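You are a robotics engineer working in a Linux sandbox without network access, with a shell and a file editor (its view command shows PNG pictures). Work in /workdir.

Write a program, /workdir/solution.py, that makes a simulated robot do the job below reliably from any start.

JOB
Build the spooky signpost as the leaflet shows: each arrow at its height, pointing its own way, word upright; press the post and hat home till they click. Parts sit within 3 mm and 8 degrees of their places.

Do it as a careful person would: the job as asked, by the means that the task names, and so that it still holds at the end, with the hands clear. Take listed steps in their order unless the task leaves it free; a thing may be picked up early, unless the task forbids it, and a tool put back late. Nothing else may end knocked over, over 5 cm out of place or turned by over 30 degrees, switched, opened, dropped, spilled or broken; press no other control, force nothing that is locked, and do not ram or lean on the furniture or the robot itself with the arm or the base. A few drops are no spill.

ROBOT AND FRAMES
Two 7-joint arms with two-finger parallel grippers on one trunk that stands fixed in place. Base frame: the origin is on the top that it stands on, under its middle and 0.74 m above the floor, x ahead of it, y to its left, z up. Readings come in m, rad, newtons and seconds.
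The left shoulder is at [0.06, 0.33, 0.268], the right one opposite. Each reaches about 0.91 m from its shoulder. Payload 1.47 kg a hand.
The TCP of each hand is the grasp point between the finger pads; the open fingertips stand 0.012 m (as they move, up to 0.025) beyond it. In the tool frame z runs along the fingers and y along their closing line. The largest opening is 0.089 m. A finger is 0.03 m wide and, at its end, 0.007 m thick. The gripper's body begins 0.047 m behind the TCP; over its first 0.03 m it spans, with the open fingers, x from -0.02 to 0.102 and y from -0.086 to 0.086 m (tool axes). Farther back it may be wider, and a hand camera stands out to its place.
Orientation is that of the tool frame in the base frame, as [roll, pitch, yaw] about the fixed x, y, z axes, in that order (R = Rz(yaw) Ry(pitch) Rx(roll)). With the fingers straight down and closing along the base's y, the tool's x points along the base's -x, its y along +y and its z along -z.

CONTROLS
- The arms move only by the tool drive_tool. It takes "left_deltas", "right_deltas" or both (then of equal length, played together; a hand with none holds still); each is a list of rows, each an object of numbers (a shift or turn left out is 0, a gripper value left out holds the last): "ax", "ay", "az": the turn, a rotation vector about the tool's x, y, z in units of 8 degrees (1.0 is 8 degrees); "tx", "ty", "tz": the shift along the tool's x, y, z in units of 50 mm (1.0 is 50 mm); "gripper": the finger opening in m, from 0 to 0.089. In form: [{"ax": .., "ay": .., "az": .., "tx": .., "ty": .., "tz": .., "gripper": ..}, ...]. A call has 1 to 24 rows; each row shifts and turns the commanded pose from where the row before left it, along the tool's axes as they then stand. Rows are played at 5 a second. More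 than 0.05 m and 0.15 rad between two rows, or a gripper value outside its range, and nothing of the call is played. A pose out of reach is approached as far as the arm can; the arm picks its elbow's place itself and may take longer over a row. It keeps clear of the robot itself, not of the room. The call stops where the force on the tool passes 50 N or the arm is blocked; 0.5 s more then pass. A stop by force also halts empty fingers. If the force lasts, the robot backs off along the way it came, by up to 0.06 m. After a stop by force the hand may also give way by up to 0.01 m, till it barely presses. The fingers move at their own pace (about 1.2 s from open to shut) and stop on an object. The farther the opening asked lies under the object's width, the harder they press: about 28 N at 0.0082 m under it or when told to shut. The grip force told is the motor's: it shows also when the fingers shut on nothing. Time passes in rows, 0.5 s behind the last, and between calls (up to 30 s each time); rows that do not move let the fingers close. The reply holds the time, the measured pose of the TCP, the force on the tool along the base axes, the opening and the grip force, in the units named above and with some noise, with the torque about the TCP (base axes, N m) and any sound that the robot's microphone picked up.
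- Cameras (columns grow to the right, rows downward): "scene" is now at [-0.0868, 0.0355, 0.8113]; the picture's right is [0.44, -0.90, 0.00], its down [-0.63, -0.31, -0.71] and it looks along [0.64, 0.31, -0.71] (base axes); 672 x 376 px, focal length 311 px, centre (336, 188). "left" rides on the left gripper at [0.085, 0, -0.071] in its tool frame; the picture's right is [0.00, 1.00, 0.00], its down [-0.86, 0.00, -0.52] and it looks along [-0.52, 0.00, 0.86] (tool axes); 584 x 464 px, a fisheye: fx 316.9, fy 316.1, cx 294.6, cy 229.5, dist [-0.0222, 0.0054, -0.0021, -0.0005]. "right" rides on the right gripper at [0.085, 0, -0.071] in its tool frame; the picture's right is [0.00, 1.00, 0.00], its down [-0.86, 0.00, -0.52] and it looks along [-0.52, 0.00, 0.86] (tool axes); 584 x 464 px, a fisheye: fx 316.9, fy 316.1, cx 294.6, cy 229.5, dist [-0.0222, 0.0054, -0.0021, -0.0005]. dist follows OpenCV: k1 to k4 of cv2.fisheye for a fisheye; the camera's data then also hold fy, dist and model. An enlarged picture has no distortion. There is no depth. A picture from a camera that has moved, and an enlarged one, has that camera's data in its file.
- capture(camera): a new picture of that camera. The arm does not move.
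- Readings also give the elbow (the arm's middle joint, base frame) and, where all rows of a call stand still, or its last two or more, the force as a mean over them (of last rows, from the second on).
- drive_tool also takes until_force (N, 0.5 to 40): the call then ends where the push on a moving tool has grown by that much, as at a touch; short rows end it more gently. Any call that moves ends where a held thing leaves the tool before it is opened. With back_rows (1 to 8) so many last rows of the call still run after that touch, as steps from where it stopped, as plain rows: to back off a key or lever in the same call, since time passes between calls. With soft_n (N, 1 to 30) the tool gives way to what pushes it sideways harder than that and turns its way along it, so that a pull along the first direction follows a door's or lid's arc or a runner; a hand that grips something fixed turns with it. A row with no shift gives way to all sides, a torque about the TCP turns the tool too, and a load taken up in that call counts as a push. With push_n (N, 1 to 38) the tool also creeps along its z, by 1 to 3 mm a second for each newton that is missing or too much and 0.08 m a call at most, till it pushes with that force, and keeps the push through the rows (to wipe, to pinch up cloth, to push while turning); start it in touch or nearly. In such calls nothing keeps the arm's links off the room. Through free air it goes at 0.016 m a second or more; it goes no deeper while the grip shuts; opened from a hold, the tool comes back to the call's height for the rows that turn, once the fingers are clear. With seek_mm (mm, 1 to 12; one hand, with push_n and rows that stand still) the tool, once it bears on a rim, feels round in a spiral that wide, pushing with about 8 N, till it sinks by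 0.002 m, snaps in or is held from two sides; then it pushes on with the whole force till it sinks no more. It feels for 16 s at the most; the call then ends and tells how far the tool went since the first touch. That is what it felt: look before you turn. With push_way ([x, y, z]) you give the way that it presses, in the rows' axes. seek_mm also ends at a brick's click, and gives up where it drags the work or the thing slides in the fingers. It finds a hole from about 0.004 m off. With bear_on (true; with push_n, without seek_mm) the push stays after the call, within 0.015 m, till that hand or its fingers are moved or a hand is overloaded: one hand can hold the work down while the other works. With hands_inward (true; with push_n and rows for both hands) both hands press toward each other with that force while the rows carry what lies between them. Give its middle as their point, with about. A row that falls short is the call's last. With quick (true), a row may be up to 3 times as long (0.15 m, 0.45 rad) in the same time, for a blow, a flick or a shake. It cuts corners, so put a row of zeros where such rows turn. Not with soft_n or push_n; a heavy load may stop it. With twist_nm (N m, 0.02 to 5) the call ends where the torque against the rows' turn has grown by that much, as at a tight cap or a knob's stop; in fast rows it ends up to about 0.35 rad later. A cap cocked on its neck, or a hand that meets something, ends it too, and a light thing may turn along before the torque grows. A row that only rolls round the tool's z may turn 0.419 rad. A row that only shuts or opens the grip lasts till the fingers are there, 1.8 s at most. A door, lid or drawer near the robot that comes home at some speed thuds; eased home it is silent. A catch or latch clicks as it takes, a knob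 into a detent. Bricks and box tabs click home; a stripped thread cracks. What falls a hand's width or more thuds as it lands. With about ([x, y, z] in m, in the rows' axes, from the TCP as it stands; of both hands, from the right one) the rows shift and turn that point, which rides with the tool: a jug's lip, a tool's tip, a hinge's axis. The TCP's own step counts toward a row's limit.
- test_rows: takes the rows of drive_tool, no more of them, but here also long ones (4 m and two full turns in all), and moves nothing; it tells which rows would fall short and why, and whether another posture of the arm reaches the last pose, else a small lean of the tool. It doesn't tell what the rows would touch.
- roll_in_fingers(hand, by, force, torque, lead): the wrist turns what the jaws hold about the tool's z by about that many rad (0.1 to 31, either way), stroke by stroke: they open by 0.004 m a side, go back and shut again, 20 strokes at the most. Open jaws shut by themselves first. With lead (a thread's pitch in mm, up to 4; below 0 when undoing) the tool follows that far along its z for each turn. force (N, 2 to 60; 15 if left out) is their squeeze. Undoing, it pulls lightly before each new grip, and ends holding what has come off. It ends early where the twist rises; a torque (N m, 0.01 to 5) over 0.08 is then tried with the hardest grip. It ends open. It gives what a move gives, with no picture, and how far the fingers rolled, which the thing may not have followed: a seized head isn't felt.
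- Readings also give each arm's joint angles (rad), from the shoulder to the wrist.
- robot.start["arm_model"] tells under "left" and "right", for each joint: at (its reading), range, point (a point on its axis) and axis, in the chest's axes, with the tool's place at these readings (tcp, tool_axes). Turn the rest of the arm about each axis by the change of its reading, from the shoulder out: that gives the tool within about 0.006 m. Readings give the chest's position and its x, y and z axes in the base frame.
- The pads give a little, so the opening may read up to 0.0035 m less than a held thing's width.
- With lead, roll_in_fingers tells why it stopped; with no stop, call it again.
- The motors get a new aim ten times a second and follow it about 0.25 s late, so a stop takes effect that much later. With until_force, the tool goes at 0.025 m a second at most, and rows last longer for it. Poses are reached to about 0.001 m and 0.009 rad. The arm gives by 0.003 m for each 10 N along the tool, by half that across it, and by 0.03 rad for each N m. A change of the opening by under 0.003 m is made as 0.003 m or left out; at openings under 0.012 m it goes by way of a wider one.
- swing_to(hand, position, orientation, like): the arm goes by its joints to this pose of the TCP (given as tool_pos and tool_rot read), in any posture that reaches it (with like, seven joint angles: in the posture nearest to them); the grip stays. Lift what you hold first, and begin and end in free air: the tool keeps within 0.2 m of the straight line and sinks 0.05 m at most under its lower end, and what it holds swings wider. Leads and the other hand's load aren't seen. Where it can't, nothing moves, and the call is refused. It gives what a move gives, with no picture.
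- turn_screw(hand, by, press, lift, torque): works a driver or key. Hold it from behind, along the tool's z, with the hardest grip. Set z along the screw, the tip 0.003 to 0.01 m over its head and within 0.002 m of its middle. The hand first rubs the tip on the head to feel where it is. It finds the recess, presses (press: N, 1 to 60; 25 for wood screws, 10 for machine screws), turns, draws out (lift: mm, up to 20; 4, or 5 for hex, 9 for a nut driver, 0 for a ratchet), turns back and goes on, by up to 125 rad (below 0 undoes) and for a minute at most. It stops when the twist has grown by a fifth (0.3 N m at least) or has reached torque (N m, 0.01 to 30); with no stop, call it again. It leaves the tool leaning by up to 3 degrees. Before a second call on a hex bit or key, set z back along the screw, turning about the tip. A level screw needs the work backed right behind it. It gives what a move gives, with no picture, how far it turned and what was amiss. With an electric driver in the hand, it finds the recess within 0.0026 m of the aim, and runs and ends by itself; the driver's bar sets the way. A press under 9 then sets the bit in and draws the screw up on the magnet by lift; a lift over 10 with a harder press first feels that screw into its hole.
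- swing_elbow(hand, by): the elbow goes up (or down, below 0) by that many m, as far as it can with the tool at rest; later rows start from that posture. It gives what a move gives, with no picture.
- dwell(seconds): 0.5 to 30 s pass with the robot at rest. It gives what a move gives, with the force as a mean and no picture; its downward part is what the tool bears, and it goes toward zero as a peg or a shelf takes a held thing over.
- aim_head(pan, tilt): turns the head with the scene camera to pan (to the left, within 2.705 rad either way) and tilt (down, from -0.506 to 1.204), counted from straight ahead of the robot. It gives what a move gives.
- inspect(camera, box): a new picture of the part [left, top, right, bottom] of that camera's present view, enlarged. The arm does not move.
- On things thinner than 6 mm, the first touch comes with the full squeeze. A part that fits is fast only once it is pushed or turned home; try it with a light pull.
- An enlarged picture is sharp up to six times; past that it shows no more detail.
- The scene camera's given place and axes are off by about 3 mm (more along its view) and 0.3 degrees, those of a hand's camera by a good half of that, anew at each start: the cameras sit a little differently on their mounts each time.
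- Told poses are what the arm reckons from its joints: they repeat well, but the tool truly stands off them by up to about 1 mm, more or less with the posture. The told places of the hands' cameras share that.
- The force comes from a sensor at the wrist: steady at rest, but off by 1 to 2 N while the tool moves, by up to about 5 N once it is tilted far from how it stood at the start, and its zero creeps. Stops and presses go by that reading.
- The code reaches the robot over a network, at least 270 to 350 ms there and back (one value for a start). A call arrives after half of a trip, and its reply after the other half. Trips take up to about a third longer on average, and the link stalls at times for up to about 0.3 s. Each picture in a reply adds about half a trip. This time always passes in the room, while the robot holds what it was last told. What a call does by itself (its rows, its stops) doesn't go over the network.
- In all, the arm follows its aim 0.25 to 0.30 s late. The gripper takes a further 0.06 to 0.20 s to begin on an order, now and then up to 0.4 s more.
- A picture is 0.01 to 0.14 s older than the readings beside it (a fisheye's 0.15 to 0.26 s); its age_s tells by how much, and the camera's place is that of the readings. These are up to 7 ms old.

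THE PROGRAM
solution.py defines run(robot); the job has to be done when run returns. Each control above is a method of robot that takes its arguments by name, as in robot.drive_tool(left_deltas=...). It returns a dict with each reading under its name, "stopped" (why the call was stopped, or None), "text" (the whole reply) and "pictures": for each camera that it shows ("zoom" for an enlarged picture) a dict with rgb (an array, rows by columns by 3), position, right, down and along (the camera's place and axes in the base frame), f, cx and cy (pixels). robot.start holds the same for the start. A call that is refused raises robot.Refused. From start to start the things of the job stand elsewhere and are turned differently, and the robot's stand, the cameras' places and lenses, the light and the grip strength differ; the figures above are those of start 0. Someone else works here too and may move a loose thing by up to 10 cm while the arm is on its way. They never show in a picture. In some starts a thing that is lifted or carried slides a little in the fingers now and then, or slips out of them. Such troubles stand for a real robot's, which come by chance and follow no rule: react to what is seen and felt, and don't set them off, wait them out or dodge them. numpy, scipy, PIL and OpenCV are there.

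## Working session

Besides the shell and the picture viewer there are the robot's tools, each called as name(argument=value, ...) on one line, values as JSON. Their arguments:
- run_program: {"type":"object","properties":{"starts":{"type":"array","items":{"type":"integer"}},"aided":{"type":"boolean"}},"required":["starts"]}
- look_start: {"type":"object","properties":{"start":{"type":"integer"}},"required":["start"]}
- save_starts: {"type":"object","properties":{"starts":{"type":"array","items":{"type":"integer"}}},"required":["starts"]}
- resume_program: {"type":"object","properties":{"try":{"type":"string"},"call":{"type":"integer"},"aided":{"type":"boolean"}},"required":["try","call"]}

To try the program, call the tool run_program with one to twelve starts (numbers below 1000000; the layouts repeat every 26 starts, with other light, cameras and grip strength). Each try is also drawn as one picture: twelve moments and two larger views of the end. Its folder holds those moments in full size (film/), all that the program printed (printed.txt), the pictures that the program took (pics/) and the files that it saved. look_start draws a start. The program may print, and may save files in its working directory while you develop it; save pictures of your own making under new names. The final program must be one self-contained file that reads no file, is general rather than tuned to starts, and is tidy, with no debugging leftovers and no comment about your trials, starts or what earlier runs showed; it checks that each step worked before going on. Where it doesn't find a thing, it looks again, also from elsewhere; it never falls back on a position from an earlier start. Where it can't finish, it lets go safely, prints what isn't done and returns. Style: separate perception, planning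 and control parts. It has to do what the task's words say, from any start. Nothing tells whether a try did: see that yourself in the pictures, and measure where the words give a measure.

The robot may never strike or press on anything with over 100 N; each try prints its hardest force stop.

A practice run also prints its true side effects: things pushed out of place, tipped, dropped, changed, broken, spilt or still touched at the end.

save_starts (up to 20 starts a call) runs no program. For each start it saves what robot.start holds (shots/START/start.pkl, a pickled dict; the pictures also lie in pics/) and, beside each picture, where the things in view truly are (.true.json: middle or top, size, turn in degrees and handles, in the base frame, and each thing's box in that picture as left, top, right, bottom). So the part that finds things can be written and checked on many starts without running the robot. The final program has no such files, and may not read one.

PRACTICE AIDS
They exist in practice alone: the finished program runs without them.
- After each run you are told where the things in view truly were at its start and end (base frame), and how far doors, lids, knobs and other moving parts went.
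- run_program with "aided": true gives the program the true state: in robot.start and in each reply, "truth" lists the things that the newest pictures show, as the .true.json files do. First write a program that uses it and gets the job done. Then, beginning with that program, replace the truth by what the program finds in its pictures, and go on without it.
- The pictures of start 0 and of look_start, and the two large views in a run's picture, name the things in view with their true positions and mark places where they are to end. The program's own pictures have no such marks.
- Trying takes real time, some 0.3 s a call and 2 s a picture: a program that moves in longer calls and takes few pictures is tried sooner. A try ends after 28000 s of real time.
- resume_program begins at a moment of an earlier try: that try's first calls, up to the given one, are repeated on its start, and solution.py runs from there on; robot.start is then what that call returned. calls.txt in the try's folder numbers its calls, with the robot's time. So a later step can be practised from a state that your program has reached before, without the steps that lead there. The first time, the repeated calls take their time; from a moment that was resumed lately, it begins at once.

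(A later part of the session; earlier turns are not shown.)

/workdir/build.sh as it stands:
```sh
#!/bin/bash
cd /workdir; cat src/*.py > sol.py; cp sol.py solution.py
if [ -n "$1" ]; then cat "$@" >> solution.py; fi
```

```bash
cd /workdir && cat src/50_space.py src/60_grips.py
```

```text
# ======================================================================================== planning

class Trouble(Exception):
    """A step did not work out."""


SHOULDER = np.array([0.06, 0.33, 0.268])
UPPER_ARM, FOREARM, WRIST_OFFSET, WRIST_TO_TCP, ARM_RADIUS = 0.2977, 0.3512, 0.076, 0.247, 0.055


def posture(tools):
    """Elbow, wrist, the last joint's angle and the wrist's bend for tool poses, with the elbow up."""
    along, position = tools[..., :3, 2], tools[..., :3, 3]
    knuckle = position - WRIST_TO_TCP * along
    elbow = SHOULDER + UPPER_ARM * Z
    for _ in range(4):
        inward = unit(elbow - knuckle - dot(elbow - knuckle, along)[..., None] * along)
        wrist = knuckle + WRIST_OFFSET * inward
        span = np.linalg.norm(wrist - SHOULDER, axis=-1, keepdims=True)
        outward = (wrist - SHOULDER) / span
        ahead = np.minimum((UPPER_ARM ** 2 - FOREARM ** 2 + span ** 2) / (2 * span), UPPER_ARM)
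        elbow = (SHOULDER + ahead * outward
                 + np.sqrt(np.maximum(UPPER_ARM ** 2 - ahead ** 2, 0)) * unit(Z - outward[..., 2:] * outward))
    roll = np.arctan2(-dot(inward, tools[..., :3, 1]), -dot(inward, tools[..., :3, 0]))
    return elbow, wrist, roll, np.arccos(np.clip(dot(unit(wrist - elbow), along), -1, 1))


def strain(tools):
    """A cost that grows near the arm's limits and is infinite beyond them."""
    _, wrist, roll, bend = posture(tools)
    span = np.linalg.norm(wrist - SHOULDER, axis=-1)
    spares = np.stack([(UPPER_ARM + FOREARM - 0.008 - span) / 0.03, (span - 0.2) / 0.05,
                       (165 * DEG - np.abs(roll)) / (25 * DEG), (140 * DEG - bend) / (20 * DEG),
                       (bend - 12 * DEG) / (15 * DEG)])
    return np.where(spares.min(0) < 0, np.inf, 2 * np.sum(np.maximum(1 - spares, 0) ** 2, 0))


def downward(position, heading, lean=(0, 0, 0)):
    """The tool pose that points down with its x axis along a heading, then turned by a rotation vector."""
    return pose(position, lean) @ frame((0, 0, 0), (math.cos(heading), math.sin(heading), 0), -Z)


def heading_and_lean(tool):
    lean = swing(-Z, tool[:3, 2])
    x_axis = pose(turn=-lean)[:3, :3] @ tool[:3, 0]
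    return math.atan2(x_axis[1], x_axis[0]), lean


def bearing(point):
    return math.atan2(point[1] - SHOULDER[1], point[0] - SHOULDER[0])


def tilt(tools):
    return np.arccos(np.clip(-tools[..., 2, 2], -1, 1))


def sweep(start, end, step=0.03):
    """Poses along a straight line, turning the way that keeps the last joint within its range."""
    (first, first_lean), (last, last_lean) = heading_and_lean(start), heading_and_lean(end)
    expected = posture(end)[2] - posture(start)[2] + bearing(end[:3, 3]) - bearing(start[:3, 3])
    turn = expected + wrap(last - first - expected)
    count = math.ceil(max(distance(start, end) / step, (abs(turn) + np.linalg.norm(last_lean - first_lean)) / 0.14, 1))
    return [downward(start[:3, 3] * (1 - s) + end[:3, 3] * s, first + turn * s, first_lean * (1 - s) + last_lean * s)
            for s in np.arange(1, count + 1) / count]


def backed(tool, length):
    return tool @ pose(-Z * length)


def box_corners(boxes):
    return np.concatenate([boxes[:, picks, (0, 1, 2)] for picks in itertools.product((0, 1), repeat=3)])


def hand_gap(tool, opening, points):
    """How far the hand stays from these points."""
    local = apply(inverse(tool), points)
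    local = local[np.all((local > (-0.08, -0.115, -0.2)) & (local < (0.135, 0.115, 0.05)), 1)]
    if len(local) == 0:
        return 0.025
    boxes = hand_boxes(opening)
    outside = np.maximum(boxes[:, None, 0] - local, local - boxes[:, None, 1]).clip(0)
    return min(0.025, math.sqrt(dot(outside, outside).min()))


class Space:
    """The room that the hand, what it holds and the arm have among the things, with one part left out."""

    def __init__(self, scene, without=None):
        self.scene, self.without = scene, without
        self.points = np.concatenate([[-Z]] + [apply(place, shape.cloud) for shape, place in scene.things(without)])
        self.tree = cKDTree(self.points)

    def above_ground(self, tools, opening):
        corners = box_corners(hand_boxes(opening))
        corners = np.swapaxes(tools[..., :3, :3] @ corners.T, -1, -2) + tools[..., None, :3, 3]
        return np.min(corners[..., 2] - self.scene.ground(corners, border=4 * MM), -1)

    def arm_gap(self, tool):
        elbow, wrist, _, _ = posture(tool)
        joints = [apply(tool, -Z * 0.2), apply(tool, -Z * WRIST_TO_TCP), wrist, elbow, SHOULDER]
        points = np.concatenate([np.linspace(a, b, 8) for a, b in zip(joints, joints[1:])])
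        return min(self.tree.query(points, distance_upper_bound=0.1)[0].min(), points[:, 2].min()) - ARM_RADIUS

    def part_gap(self, points):
        return min(self.tree.query(points, distance_upper_bound=0.025)[0].min(), points[:, 2].min() - MAT_TOP)

    def gap(self, tool, opening):
        """The least distance of hand and arm from the things; the ground is not counted."""
        return min(hand_gap(tool, opening, self.points), self.arm_gap(tool))

    def free_gap(self, tool, opening, load=None):
        """The same in free air, with the ground and with a load, given as points in the tool frame."""
        gap = min(self.gap(tool, opening), self.above_ground(tool, opening))
        return gap if load is None else min(gap, self.part_gap(apply(tool, load)))

    def route(self, start, end, opening, load=None):
        """Poses that lead from start to end through free air, as low as there is room."""
        wanted = min(0.02, *(self.free_gap(tool, opening, load) - MM for tool in (start, end)))
        lowest = min(start[2, 3], end[2, 3])
        best, best_gap = None, -np.inf
        for height in [None, *np.arange(lowest + 0.02, max(lowest, 0.42) + 0.03, 0.04)]:
            stops = [start, end] if height is None else [start, raised(start, height), raised(end, height), end]
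            path = [tool for a, b in zip(stops, stops[1:]) for tool in sweep(a, b, 0.015)]
            gap = np.inf
            for tool in path:
                near_end = min(distance(tool, start), distance(tool, end))
                gap = min(gap, self.free_gap(tool, opening, load) - min(0.02, wanted + near_end / 8))
                if gap <= best_gap:
                    break
            if gap > best_gap:
                best, best_gap = stops, gap
            if gap >= 0:
                break
        if best_gap < -0.012:
            raise Trouble('there is no clear way')
        return [tool for a, b in zip(best, best[1:]) for tool in sweep(a, b)]

    def viewpoint(self, point, slant, range_, near, opening=WIDE_OPEN, subject=None, used=(), heading=None):
        """A tool pose whose camera sees a point from this range and this angle off the vertical.

        It is near the given pose or heading, unlike the used ones, and hides few of the subject's points.
        """
        things, best, least = self.scene.things(self.without), None, np.inf
        for turn, off_axis, farther in itertools.product(np.arange(24) * 15 * DEG, (30 * DEG, 12 * DEG), (1, 1.35)):
            tool = downward((0, 0, 0), turn) @ pose(turn=Y * (off_axis - slant))
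            sight = np.array([-math.sin(off_axis), 0, math.cos(off_axis)])
            tool = shifted(tool, point - apply(tool, CAMERA_AT + sight * range_ * farther))
            cost = strain(tool) + 3 * (farther - 1) + abs(off_axis - slant)
            cost += (0.3 * abs(posture(tool)[2] - posture(near)[2]) if heading is None else 3 * abs(wrap(turn - heading)))
            cost += sum(4 * max(0, 1 - abs(wrap(turn - heading_and_lean(other)[0]))) for other in used)
            if cost >= least or self.free_gap(tool, opening) < 0.018:
                continue
            if subject is not None:
                cost += 5 * np.mean(np.any([behind_shape(subject, apply(tool, CAMERA_AT), *thing) for thing in things], 0))
            if cost < least:
                best, least = tool, cost
        if best is None:
            raise Trouble('there is no room to look')
        return best


CAMERA_AT = np.array([0.085, 0, -0.071])


def raised(tool, height):
    """The pose lifted to a height, and drawn toward the shoulder if the arm would not reach it there."""
    tool = shifted(tool, Z * max(0, height - tool[2, 3]))
    while np.linalg.norm(posture(tool)[1] - SHOULDER) > UPPER_ARM + FOREARM - 0.01:
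        tool = shifted(tool, 0.005 * unit(SHOULDER - posture(tool)[1]) * (1, 1, 0.2))
    return tool


HOVER, LIFT = 55 * MM, 10 * MM
SLIDE_COST = 1 / (25 * MM)


@dataclass
class Grip:
    """The tool's pose in a part's frame and the part's width there."""
    tool: np.ndarray
    width: float
    cost: float


@dataclass
class Target:
    """Where a part may be let go: poses with their costs, the straight way down to them and the most it may slide."""
    poses: np.ndarray
    costs: np.ndarray
    entry: float
    slide: float = 0.0
    final: bool = False
    tilt_cost: float = 1.0


@dataclass
class Pick:
    """The part's pose, its grip, the tool's pose for it and the opening on the way there."""
    part: np.ndarray
    grip: Grip
    tool: np.ndarray
    opening: float


@dataclass
class Place:
    """The part's pose and how far above it the fingers let go."""
    part: np.ndarray
    slide: float
    target: Target


@functools.cache
def grips_of(kind):
    """The grips whose pads cover enough of a pinch."""
    grips = []
    for pinch, pitch in itertools.product(kind.pinches, np.arange(0, 360, 10) * DEG):
        approach = pose(turn=pinch.axis * pitch)[:3, :3] @ np.cross(pinch.axis, X)
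        touched = np.array(list(itertools.product(np.linspace(-1, 1, 7), repeat=3))) * pinch.half_size
        for side in (1, -1)[:1 + kind.symmetry % 2]:
            centred = frame(np.array(pinch.middle) * MM, np.cross(side * pinch.axis, approach), approach)
            local = touched @ centred[:3, :3]
            for offset, inset in itertools.product((0, -6, 6, -10, 10, -12, 12), (1, 2.2, 3.4, 5.5, 8.3, 12, 18)):
                to_side, to_tip = 16 - np.abs(local[:, 0] + offset), inset - local[:, 2]
                share = np.mean((to_side > 0.5) & (to_tip > 0.5) & (to_side + to_tip > 3.5))
                if share > 0.4:
                    tool = centred @ pose((-offset * MM, 0, inset * MM - fingertip(pinch.width * MM)))
                    cost = pinch.cost + 2 * (1 - share) + abs(offset) / 30 + 0.5 * max(0, 1 - inset / 12)
                    grips.append(Grip(tool, pinch.width * MM, cost))
    return grips


def seat_target(scene, part):
    poses = np.array([scene.goal(part) @ spin for spin in part.kind.spins])
    slide = 0 if part.clicks else max(0, part.entry - 16 * MM)
    return Target(poses, np.zeros(len(poses)), part.entry, slide, final=True, tilt_cost=3 if part.clicks else 0.7)


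def layover_target(space, part):
    """Places on the freest spot of the mat."""
    scene = space.scene
    spots = apply(scene.board, [(u, v, 0.02) for u in np.arange(-0.17, 0.18, 0.02) for v in np.arange(-0.15, 0.03, 0.02)])
    room = np.minimum(space.tree.query(spots)[0], 0.1) - np.abs(np.linalg.norm(spots - SHOULDER, axis=1) - 0.53) / 6
    options = [(scene.resting(part.shape, heading @ turn, spots[np.argmax(room)]), cost)
               for turn, cost in part.kind.layovers for heading in tipped(*range(0, 360, 20), axis=Z)]
    options = [(place, cost) for place, cost in options
               if space.tree.query(apply(place, part.shape.cloud))[0].min() > 6 * MM] or options
    return Target(np.array([place for place, _ in options]), np.array([cost for _, cost in options]), 15 * MM)


def squeeze_cost(gap, least, ample):
    return np.inf if gap < least else 2 * max(0, (ample - gap) / (ample - least)) ** 2


def pose_costs(space, tools, opening, tilt_cost=1.0):
    """What reach, tilt and the ground make of tool poses."""
    costs = np.full(tools.shape[:-2], np.inf)
    usable = tilt(tools) < 75 * DEG
    usable[usable] = space.above_ground(tools[usable], opening) > 1.3 * MM
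    costs[usable] = strain(tools[usable]) + tilt_cost * (tilt(tools[usable]) / (30 * DEG)) ** 2
    return costs


def cheapest(bounds, judge, enough=0.4, below=np.inf):
    """The (cost, result) that is about the cheapest; judge(index, limit) never gives less than the index's bound."""
    best = (below, None)
    for index in np.argsort(bounds, kind='stable'):
        if bounds[index] + enough >= best[0]:
            break
        cost, result = judge(index, best[0])
        if cost < best[0]:
            best = (cost, result)
    return best if best[1] is not None else (np.inf, None)


def released(width):
    return width + 9 * MM


def plan_place(space, grip, target, below=np.inf):
    """The cost and the best way of bringing a gripped part to a target."""
    tools = target.poses @ grip.tool
    bounds = target.costs + pose_costs(space, tools, grip.width, target.tilt_cost)
    opened = released(grip.width)
    slides = np.arange(0, target.slide + MM, 5 * MM)
    if target.slide:
        post = apply(target.poses[0], np.outer(np.linspace(0, target.entry, 40), Z))
        slides = list(itertools.dropwhile(
            lambda slide: hand_gap(shifted(tools[0], Z * slide), grip.width, post) < 10 * MM, slides))
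    bounds += slides[0] * SLIDE_COST if len(slides) else np.inf

    def judge(index, limit):
        def above(height):
            return shifted(tools[index], Z * height)

        def gap_at(height):
            return min(hand_gap(above(height), opening, space.points) for opening in (grip.width, opened))

        slide = next((slide for slide in slides if bounds[index] + (slide - slides[0]) * SLIDE_COST < limit
                      and gap_at(slide) > (3 * MM if slide else MM)), None)
        if slide is None:
            return np.inf, None
        top = above(target.entry + 25 * MM)
        way = [gap_at(height) for height in np.arange(slide + 6 * MM, target.entry + 15 * MM, 12 * MM)]
        way += [hand_gap(backed(above(slide), length * MM), opened, space.points) for length in (8, 20, 40)]
        cost = bounds[index] + (slide - slides[0]) * SLIDE_COST + strain(top) + squeeze_cost(min(way), 2.5 * MM, 5 * MM)
        cost += squeeze_cost(min(space.arm_gap(above(slide)), space.arm_gap(top)), 5 * MM, 30 * MM)
        return cost, Place(target.poses[index], slide, target)
    return cheapest(bounds, judge, below=below)


def lifted(tool, height):
    """The two poses by which a gripped part is taken away."""
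    up = shifted(tool, Z * height)
    return up, backed(up, HOVER - LIFT)


def judge_pick(space, part, place, grip, tool, lift):
    """The cost of the room round a pick, and the pick."""
    own = apply(place, part.shape.cloud)
    if hand_gap(place @ grip.tool, grip.width + 3 * MM, own) < 0.9 * MM:
        return np.inf, None
    sideways = abs(math.sin(angle(tool[:3, 1], (place @ grip.tool)[:3, 1]))) * 40 * MM
    best = (np.inf, None)
    for room, cost in ((16 * MM, 0), (8 * MM, 0.8)):
        opening = grip.width + room + sideways
        gap = hand_gap(tool, opening, space.points)
        if gap < 2.5 * MM or best[0] <= cost or space.above_ground(tool, opening) < MM:
            continue
        way = [backed(tool, length) for length in (0, 12 * MM, 30 * MM, HOVER)]
        if min(hand_gap(step, opening, own) for step in way) < 0.9 * MM:
            continue
        gap = min(gap, *(hand_gap(step, opening, space.points) for step in way[1:]),
                  *(hand_gap(step, grip.width, space.points) for step in lifted(tool, lift)))
        cost += squeeze_cost(gap, 2.5 * MM, 12 * MM)
        if cost < best[0]:
            best = (cost, Pick(place, grip, tool, opening))
    if best[1] is None:
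        return best
    return best[0] + strain(backed(tool, HOVER)) + squeeze_cost(space.arm_gap(tool), 5 * MM, 30 * MM), best[1]


def plan_pick(space, part, target, lift, leans=(0,), near=None):
    """The best pick, if any, from which the part can be brought to the target.

    A lean tips the tool sideways to reach farther; near is a tool pose to stay close to.
    """
    grips = grips_of(part.kind)
    places = np.array([part.pose @ spin for spin in part.kind.spins for _ in leans])
    tips = np.array([turned(np.eye(4), X * lean * DEG, Z * 0.017) for _ in part.kind.spins for lean in leans])
    in_part = np.array([grip.tool for grip in grips])[:, None]
    tools = places @ in_part @ tips
    pick_bounds, place_bounds = np.zeros(tools.shape[:2]), np.zeros(len(grips))
    for width in {grip.width for grip in grips}:
        these = np.array([grip.width == width for grip in grips])
        pick_bounds[these] = pose_costs(space, tools[these], width) + np.tile(np.abs(leans) / 8, part.kind.symmetry)
        these &= np.isfinite(pick_bounds).any(1)
        costs = pose_costs(space, target.poses @ in_part[these], width, target.tilt_cost)
        place_bounds[these] = np.min(costs + target.costs, 1)
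    if near is not None:
        pick_bounds += 0.5 * np.linalg.norm(tools[..., :3, :3] - near[:3, :3], axis=(2, 3)).clip(0, 1.5)

    def judge(index, limit):
        grip = grips[index]
        limit -= grip.cost
        place_cost, _ = plan_place(space, grip, target, below=limit - pick_bounds[index].min())
        if place_cost == np.inf:
            return np.inf, None

        def judge_spin(spin, _):
            cost, pick = judge_pick(space, part, places[spin], grip, tools[index, spin], lift)
            return cost + pick_bounds[index, spin], pick
        pick_cost, pick = cheapest(pick_bounds[index], judge_spin, 0.2, limit - place_cost)
        return grip.cost + pick_cost + place_cost, pick
    return cheapest(np.array([grip.cost for grip in grips]) + pick_bounds.min(1) + place_bounds, judge)[1]


def choose_pick(scene, part, lift, near=None):
    """A pick that leads to the part's seat, else one that leads to a better place on the mat."""
    space, leans = Space(scene, part), (0, -10, 10, -20, 20, -30, 30)
    seat = seat_target(scene, part)
    pick = plan_pick(space, part, seat, lift, near=near) or plan_pick(space, part, seat, lift, leans, near)
    pick = pick or plan_pick(space, part, layover_target(space, part), lift, leans, near)
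    if pick is None:
        raise Trouble('there is no way to grip it')
    return pick
```

```bash
cd /workdir && cat src/70_control.py dev_collect.py off.py t_survey.py t_plan.py
```

```text
# ========================================================================================= control

class Slipped(Trouble):
    """The held part has left the fingers."""


def tool_pose(reading, side):
    return pose(reading[side + '_tool_pos'], Rotation.from_euler('xyz', reading[side + '_tool_rot']).as_rotvec())


def camera_pose(shot):
    return frame(shot['position'], shot['right'], shot['along'])


def rows_along(start, path):
    """The rows of drive_tool that lead through these poses."""
    rows = []
    for a, b in zip([start, *path], path):
        values = np.r_[apply(inverse(a), b[:3, 3]) / 0.05, turn_between(a, b) / (8 * DEG)]
        rows.append(dict(zip(('tx', 'ty', 'tz', 'ax', 'ay', 'az'), values.tolist())))
    return rows


class Hand:
    """One arm with its gripper and its camera."""

    def __init__(self, robot, side):
        self.robot, self.side = robot, side
        self.take(robot.start)
        self.aim = self.tool
        shot = robot.start['pictures'][side]
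        self.told_mount = inverse(self.tool) @ camera_pose(shot)
        self.mount_error = np.eye(4)
        self.size = np.array(shot['rgb'].shape[1::-1])
        self.lens = self.picture(shot).lens

    def take(self, reading):
        self.reading = reading
        self.tool = tool_pose(reading, self.side)
        self.opening = float(np.clip(reading[self.side + '_grip_width'], 0, WIDE_OPEN))

    def drive(self, rows, **options):
        """Plays rows and tells whether they ran to their end."""
        for first in range(0, len(rows), 24):
            self.take(self.robot.drive_tool(**{self.side + '_deltas': rows[first:first + 24]}, **options))
            stopped = self.reading['stopped']
            if stopped or 'push_n' in options:
                self.aim = self.tool
            if stopped and 'left the tool' in stopped:
                raise Slipped('it slipped out of the fingers')
            if stopped:
                return False
        return True

    def travel(self, path, pause=0, **options):
        """Leads the commanded pose through a path; tells whether it got to the end."""
        rows, self.aim = rows_along(self.aim, path) + [{}] * pause, path[-1]
        return self.drive(rows, **options)

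    def follow(self, path):
        """Moves through free air and comes to rest."""
        if not self.travel(sweep(self.aim, path[0]) + path[1:], pause=1):
            raise Trouble(f"the hand was stopped ({self.reading['stopped']})")
        if distance(self.tool, path[-1]) > 10 * MM:
            self.aim = self.tool
            raise Trouble('the hand did not get there')

    def move(self, goal, step=0.02):
        self.follow(sweep(self.aim, goal, step))

    def settle(self, goal, within=0.4 * MM):
        """Moves to a pose nearby and takes out what is left of the way."""
        self.move(goal)
        for _ in range(3):
            if distance(self.tool, goal) < within and np.linalg.norm(turn_between(self.tool, goal)) < 0.5 * DEG:
                return
            self.move(self.aim @ inverse(self.tool) @ goal)

    def feel(self, shift, step, force=5.0):
        """Shifts the tool in steps till it meets something; tells whether it went all the way."""
        return self.travel(sweep(self.aim, shifted(self.aim, shift), step), until_force=force)

    def push(self, way, force, **options):
        """Presses along a direction."""
        self.drive([{}] * 6, push_n=force, push_way=(self.tool[:3, :3].T @ way).tolist(), **options)

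    def set_opening(self, opening):
        self.drive([{'gripper': float(np.clip(opening, 0, WIDE_OPEN))}])

    def heard_click(self):
        return any(word in str(self.reading.get('heard')) for word in ('snap', 'click'))

    def picture(self, shot):
        told = camera_pose(shot)
        self.tool = told @ inverse(self.told_mount)
        lens = {key: shot[key] for key in ('f', 'fy', 'cx', 'cy', 'dist') if key in shot}
        return Picture(np.asarray(shot['rgb']), told @ self.mount_error, lens, self.tool, self.opening)

    def capture(self):
        return self.picture(self.robot.capture(camera=self.side)['pictures'][self.side])

    def zoom(self, points, border=0.0):
        """An enlarged picture of these points, with a border in metres."""
        view = Picture(None, self.tool @ self.told_mount @ self.mount_error, self.lens)
        pixels = view.project(points)
        low, high = pixels.min(0), pixels.max(0)
        half = (high - low).max() / 2 + border * self.lens['f'] / np.linalg.norm(np.mean(points, 0) - view.eye)
        half = np.clip(half, 49, 170)
        middle = np.clip((low + high) / 2, half, self.size - half)
        box = [int(value) for value in (*(middle - half), *(middle + half))]
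        return self.picture(self.robot.inspect(camera=self.side, box=box)['pictures']['zoom'])


def run(robot):
    import pickle
    np.set_printoptions(precision=3,suppress=True,linewidth=160)
    truth={}
    def note(r):
        for t in r.get('truth',[]): truth[(t['name'],tuple(np.round(t['centre'],2)))]=t
    note(robot.start)
    right=Hand(robot,'right');left=Hand(robot,'left')
    up=shifted(right.tool,Z*max(0,.33-right.tool[2,3]))
    right.follow(sweep(right.tool,up)+[shifted(up,(np.array([.36,-.36,.33])-up[:3,3])*s) for s in np.linspace(0,1,14)[1:]])
    left.take(right.reading)
    scene=Scene();out={}
    def go(t):
        left.follow(Space(scene).route(left.tool,t,WIDE_OPEN));left.drive([{}]*2)
        e,w,r,b=posture(left.tool)

    t=downward((0,0,0),0)@pose(turn=Y*25*DEG)
    t=shifted(t,np.array([.47,.35,.47])-apply(t,CAMERA_AT))
    go(t);out['first']=left.capture()
    b=[t for t in truth.values() if t['name']=='signpost base'][0]
    scene.board=pose((*b['centre'][:2],0),Z*b['yaw']*DEG);scene.base=shifted(scene.board,Z*MAT_TOP);scene.post.pose=scene.board@HOLDER
    t=Space(scene).viewpoint(apply(scene.board,(0,-.07,0)),8*DEG,.42,left.tool,heading=(b['yaw']-90)*DEG)
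    go(t);pics=[left.capture()]
    for u in (-.2,0,.2):
        for v in (.03,-.17):
            pics.append(left.zoom(apply(scene.board,np.array([(u+i*.11,v+j*.11,0) for i in(-1,1) for j in(-1,1)]))))
    out['tiles']=pics
    out['cal']=[]
    for h in (-110,-20,70,140):
        t=Space(scene).viewpoint(apply(scene.base,(0,0,.022)),22*DEG,.2,left.tool,heading=h*DEG)
        go(t);out['cal'].append(left.zoom(apply(scene.base,BASE.cloud),.008))
    out['fingers']=left.zoom(apply(left.tool,np.array([(0,0,0.)])),.06)
    r=robot.capture(camera='left');note(r)
    def flat(p): return [flat(q) for q in p] if isinstance(p,list) else (p.rgb,p.camera,p.lens,p.tool,p.opening)
    pickle.dump(dict({k:flat(v) for k,v in out.items()},truth=list(truth.values()),mount=left.told_mount),open('data.pkl','wb'))
from sol import *
import sol, json, cam as C
from mont import montage
np.set_printoptions(precision=2,suppress=True,linewidth=160)
def loadpic(png,fix=np.eye(4),hand=None):
    d=C.load(png);cam=frame(d['position'],d['right'],d['along'])
    return Picture(d['rgb'],cam@fix,{k:d[k] for k in('f','fy','cx','cy','dist') if k in d},*(hand or ()))
def draw(pic,things,gamma=0.7,others=()):
    im=(255*(pic.rgb[:,:,::-1]/255.)**gamma).astype(np.uint8).copy()
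    for sh,pl in things:
        _,px,_=outline(pic,sh,pl,others,most=400)
        for p in px: cv2.circle(im,(int(round(p[0]*16)),int(round(p[1]*16))),12,(0,0,255),-1,cv2.LINE_AA,4)
    return im
def show(T,ref=np.eye(4)):
    A=inverse(ref)@T
    return '%s ypr %s'%(A[:3,3]*1000,Rotation.from_matrix(A[:3,:3]).as_euler('ZYX',degrees=True))
import pickle,glob
def data(n):
    d=pickle.load(open(sorted(glob.glob(f'runs/*_start{n}/data.pkl'))[-1],'rb'))
    for k in('first','fingers'): d[k]=Picture(*d[k])
    for k in('tiles','cal'): d[k]=[Picture(*p) for p in d[k]]
    b=[t for t in d['truth'] if t['name']=='signpost base'][0];d['board']=pose((*b['centre'][:2],0),Z*b['yaw']*DEG)
    return d
def bgr(p): return np.ascontiguousarray((p.rgb if hasattr(p,'rgb') else p)[:,:,::-1])
from off import *
import time,sys
S=[int(a) for a in sys.argv[1:]] or [26,27,28,29,30,31,32,33,42,43,48,50]
ims=[]
for n in S:
    d=data(n);t0=time.time();sc=Scene()
    fb=find_board(d['first']);sc.board=fb.pose;t1=time.time()
    sv=Survey(from_above([d['first']],sc.board,(-.33,-.27),(.33,.14),800),sc)
    fs=sv.find(BASES,'moss',sc.things());t2=time.time()
    base=sc.resting(BASE,pose(turn=Z*math.atan2(fs[0].pose[1,0],fs[0].pose[0,0])),apply(fs[0].pose,BASE.middle))
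    err,fc=calibrate(d['cal'],base,[(POST,sc.board@HOLDER)]);sc.base=fc.pose;t3=time.time()
    print(n,'board',show(fb.pose,d['board'])[:60],round(fb.score,2),'base',round(fs[0].score,2),show(fc.pose,d['board'])[:50],round(fc.score,2),'err',show(err))
    for p in d['tiles']:p.camera=p.camera@err
    m=from_above(d['tiles'],sc.board,(-.33,-.27),(.33,.14));sv=Survey(m,sc);th=[];o=''
    sc.post.pose=sc.board@HOLDER
    for kind,col,cnt,nm in [(ARROWS,c,1,'arrow sign') for c in('green','purple','orange','yellow')]+[(HATS,'black',1,'witch hat'),(PUMPKINS,'white',1,'ghost pumpkin'),(RINGS,'tan',3,'spacer ring')]:
        fs=sv.find(kind,col,sc.things()+th,cnt)
        if len(fs)<cnt:o+=' MISSING '+col
        for f in fs:
            c=apply(f.pose,kind.shape.middle);t=min((t for t in d['truth'] if t['name']==nm),key=lambda t:np.linalg.norm(c-t['centre']))
            o+=' %s %.2f e%.1f t%d/%d'%(col[:3],f.score,np.linalg.norm(c-t['centre'])*1000,angle(f.pose[:3,2],Z)/DEG,t['tilt']);th.append((kind.shape,f.pose))
    print('   ',o,'| %.1f %.1f %.1f %.1f'%(t1-t0,t2-t1,t3-t2,time.time()-t3))
    ims.append(draw(m,th,1))
montage(ims,4,'v/a.png',.48)
from off import *
import time,sys
def scene_of(n):
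    T=C.truth(n);b=[t for t in T if t['name']=='signpost base'][0]
    sc=Scene();sc.board=pose((*b['centre'][:2],0),Z*b['yaw']*DEG);sc.base=shifted(sc.board,Z*.006);sc.post.pose=sc.board@HOLDER
    nm={id(ARROWS):'arrow sign',id(RINGS):'spacer ring',id(HATS):'witch hat',id(PUMPKINS):'ghost pumpkin'}
    for p in sc.parts[1:]:
        c=[t for t in T if t['name']==nm[id(p.kind)]]
        if not c: continue
        t=c[0];T.remove(t)
        p.pose=sc.resting(p.shape,pose(turn=Z*(t['yaw']+180*rng.integers(2))*DEG),np.array(t['centre']))
        if t['tilt']>3:
            L=sc.leanings(p.shape,p.pose)
            if L:p.pose=min(L,key=lambda l:abs(angle(l[:3,2],Z)/DEG-t['tilt']))
    R=[p for p in sc.parts if p.kind is RINGS and p.pose is not None]
    for p,q in zip(R,sorted([p.pose for p in R],key=lambda q:distance(q,sc.base))):p.pose=q
    return sc
def desc(sc,p,pk):
    sp=Space(sc,p);c,pl=plan_place(sp,pk.grip,seat_target(sc,p))
    g=inverse(pk.grip.tool);x=apply(pk.grip.tool,Z*.018)
    lean=angle(pk.tool[:3,1],(pk.part@pk.grip.tool)[:3,1])/DEG
    return '%s[w%.0f x%.0f t%.0f%s g%.1f %s]'%(p.name[:3],pk.grip.width*1000,x[0]*1000,tilt(pk.tool)/DEG*np.sign(pk.tool[2,0]+1e-9),' LEAN%.0f'%lean if lean>1 else '',pk.grip.cost,'s%.0f'%(pl.slide*1000) if pl else 'LAYOVER')
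if __name__=='__main__':
  for n in map(int,sys.argv[1:]):
    rng=np.random.default_rng(n);sc=scene_of(n);o=''
    for p in sc.parts:
        if p.pose is not None:
            t=time.time()
            try:o+=' '+desc(sc,p,choose_pick(sc,p,.025 if p is sc.post else LIFT))
            except Trouble as e:o+=' %s FAIL'%p.name
            o+='%.0fs'%(time.time()-t)
        p.pose=sc.goal(p)
    print(n,o,flush=True)
```

```bash
cd /workdir && ./build.sh && time python t_survey.py
```

```text
26 board [ 4.5  -1.84  0.02] ypr [ 0.22 -0.   -0.01] 0.79 base 0.84 [ 1.17 -0.3   6.03] ypr [ 0.14 -0.19 -0.01] 0.88 err [-0.72  1.54  2.48] ypr [-0.02  0.04 -0.15]
     gre 0.90 e1.4 t1/0 pur 0.78 e1.0 t0/0 ora 0.84 e1.3 t0/0 yel 0.94 e1.3 t0/0 bla 0.85 e2.4 t0/0 whi 0.76 e2.1 t0/0 tan 0.87 e1.3 t1/0 tan 0.83 e2.1 t1/0 tan 0.81 e1.3 t21/21 | 4.3 0.2 0.2 5.6
27 board [0.24 0.66 0.02] ypr [ 0.07  0.   -0.01] 0.84 base 0.74 [-1.1   0.03  6.05] ypr [ 0.02 -0.08  0.08] 0.8 err [-0.11  0.19  2.24] ypr [-0.01  0.01  0.06]
     gre 0.82 e1.3 t0/0 pur 0.79 e0.9 t0/0 ora 0.70 e1.1 t0/0 yel 0.77 e0.7 t0/0 bla 0.89 e0.9 t0/0 whi 0.61 e1.3 t0/0 tan 0.89 e2.1 t19/20 tan 0.88 e1.6 t0/0 tan 0.86 e0.7 t25/26 | 4.1 0.2 0.2 8.3
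28 board [ 1.55 -1.07 -0.03] ypr [-0.75  0.01  0.01] 0.75 base 0.82 [0.19 0.24 5.98] ypr [-0.67 -0.07  0.08] 0.76 err [-1.19  0.9  -0.49] ypr [-0.03 -0.06 -0.19]
     gre 0.83 e3.6 t6/5 pur 0.83 e0.4 t0/0 ora 0.84 e2.1 t0/0 yel 0.88 e2.0 t0/0 bla 0.86 e0.2 t0/0 whi 0.56 e2.8 t0/0 tan 0.88 e2.1 t0/0 tan 0.88 e1.9 t1/0 tan 0.86 e2.0 t1/0 | 4.2 0.2 0.2 8.6
29 board [ 1.99  0.75 -0.01] ypr [0.2  0.01 0.  ] 0.83 base 0.85 [0.68 1.02 6.  ] ypr [ 0.16  0.   -0.04] 0.79 err [ 0.03 -1.09  0.44] ypr [-0.06 -0.16 -0.2 ]
     gre 0.83 e4.8 t1/0 pur 0.75 e1.4 t0/0 ora 0.80 e3.9 t10/10 yel 0.85 e1.7 t1/0 bla 0.77 e1.3 t0/0 whi 0.62 e1.6 t0/0 tan 0.91 e1.5 t1/0 tan 0.83 e1.3 t0/0 tan 0.76 e1.3 t0/0 | 4.3 0.2 0.2 9.8
30 board [ 1.69  2.14 -0.01] ypr [0.16 0.01 0.  ] 0.84 base 0.87 [ 0.84 -0.99  6.01] ypr [ 0.17 -0.13  0.2 ] 0.8 err [ 0.97 -0.74  0.79] ypr [-0.04 -0.12  0.09]
     gre 0.86 e5.3 t11/10 pur 0.85 e1.7 t0/0 ora 0.88 e1.0 t0/0 yel 0.87 e0.9 t1/0 bla 0.92 e1.3 t0/0 whi 0.68 e2.2 t0/0 tan 0.92 e0.9 t0/0 tan 0.92 e1.8 t2/0 tan 0.84 e2.1 t18/19 | 3.2 0.1 0.2 5.9
31 board [-2.3  -0.36  0.01] ypr [-0.08 -0.   -0.  ] 0.83 base 0.78 [-0.82 -0.38  6.05] ypr [-0.06 -0.09  0.09] 0.79 err [-1.83 -0.85  2.12] ypr [ 0.   -0.03  0.19]
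     gre 0.85 e2.0 t0/0 pur 0.87 e2.1 t0/0 ora 0.91 e2.3 t0/0 yel 0.85 e2.3 t1/0 bla 0.90 e2.0 t0/0 whi 0.84 e2.1 t1/0 tan 0.89 e2.1 t21/21 tan 0.87 e2.5 t1/0 tan 0.81 e1.6 t19/19 | 4.2 0.2 0.2 7.1
32 board [ 0.43 -1.57  0.02] ypr [ 0.18 -0.01 -0.01] 0.73 base 0.79 [-0.59 -0.69  6.06] ypr [0.14 0.05 0.08] 0.67 err [-0.57 -0.44  4.28] ypr [-0.02 -0.04 -0.07]
     gre 0.87 e0.4 t1/0 pur 0.86 e1.6 t0/0 ora 0.78 e0.5 t0/0 yel 0.86 e1.4 t0/0 bla 0.88 e1.7 t0/0 whi 0.66 e1.0 t0/0 tan 0.85 e0.8 t1/0 tan 0.82 e0.7 t1/0 tan 0.74 e0.8 t0/0 | 3.9 0.2 0.2 6.0
33 board [ 1.36  0.66 -0.  ] ypr [-0.09  0.01  0.  ] 0.83 base 0.82 [-1.04 -0.25  6.01] ypr [-0.01 -0.07  0.05] 0.82 err [1.38 0.43 1.18] ypr [-0.05 -0.03 -0.06]
     gre 0.88 e2.4 t1/0 pur 0.88 e3.1 t4/0 ora 0.88 e1.5 t0/0 yel 0.83 e2.0 t0/0 bla 0.86 e2.0 t0/0 whi 0.79 e2.8 t0/0 tan 0.80 e1.4 t16/15 tan 0.76 e1.7 t17/16 tan 0.76 e1.6 t1/0 | 4.0 0.2 0.2 6.9
42 board [ 4.   -1.7  -0.01] ypr [ 0.13  0.01 -0.  ] 0.77 base 0.7 [ 1.59 -0.14  6.01] ypr [ 0.14 -0.18  0.07] 0.56 err [-0.6   0.81  0.26] ypr [-0.01  0.01 -0.05]
     gre 0.88 e1.5 t0/0 pur 0.83 e1.9 t0/0 ora 0.75 e1.4 t0/0 yel 0.95 e2.3 t0/0 bla 0.77 e3.9 t12/13 whi 0.86 e1.5 t1/0 tan 0.99 e1.7 t2/0 tan 0.83 e2.1 t0/0 tan 0.77 e1.1 t16/16 | 3.8 0.2 0.2 6.9
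43 board [ 0.82  0.26 -0.02] ypr [0.3 0.  0. ] 0.73 base 0.88 [-0.18 -0.1   6.  ] ypr [ 0.3  -0.06  0.13] 0.81 err [-0.13 -0.25 -0.13] ypr [-0.02 -0.07 -0.01]
     gre 0.90 e1.6 t0/0 pur 0.87 e1.1 t0/0 ora 0.95 e0.6 t0/0 yel 0.96 e0.9 t0/0 bla 0.81 e1.9 t10/12 whi 0.83 e1.3 t0/0 tan 0.92 e0.7 t1/0 tan 0.82 e1.3 t6/0 tan 0.73 e1.1 t0/0 | 3.3 0.2 0.2 6.6
48 board [ 3.6   1.39 -0.02] ypr [-0.45 -0.    0.01] 0.68 base 0.85 [1.36 0.1  5.98] ypr [-0.47 -0.16  0.08] 0.67 err [ 1.21 -2.19 -1.93] ypr [-0.04 -0.09 -0.19]
     gre 0.83 e2.2 t0/0 pur 0.87 e1.3 t0/0 ora 0.88 e2.2 t8/9 yel 0.88 e2.0 t0/0 bla 0.85 e2.5 t14/15 whi 0.81 e2.3 t0/0 tan 0.91 e2.0 t1/0 tan 0.79 e1.9 t1/0 tan 0.79 e1.7 t1/0 | 3.7 0.2 0.2 7.6
50 board [ 2.49 -0.37 -0.03] ypr [-0.04 -0.    0.01] 0.68 base 0.95 [1.24 1.17 5.95] ypr [-0.04 -0.03 -0.14] 0.87 err [-0.16 -0.14 -2.35] ypr [-0.05 -0.12 -0.16]
     gre 0.76 e1.5 t0/0 pur 0.84 e2.8 t0/0 ora 0.76 e2.3 t0/0 yel 0.97 e1.7 t0/0 bla 0.95 e2.8 t0/0 whi 0.75 e1.5 t0/0 tan 0.97 e1.7 t2/0 tan 0.89 e2.4 t1/0 tan 0.75 e2.2 t1/0 | 3.6 0.2 0.2 6.2
real	2m17.659s
user	3m32.684s
sys	0m2.739s
```

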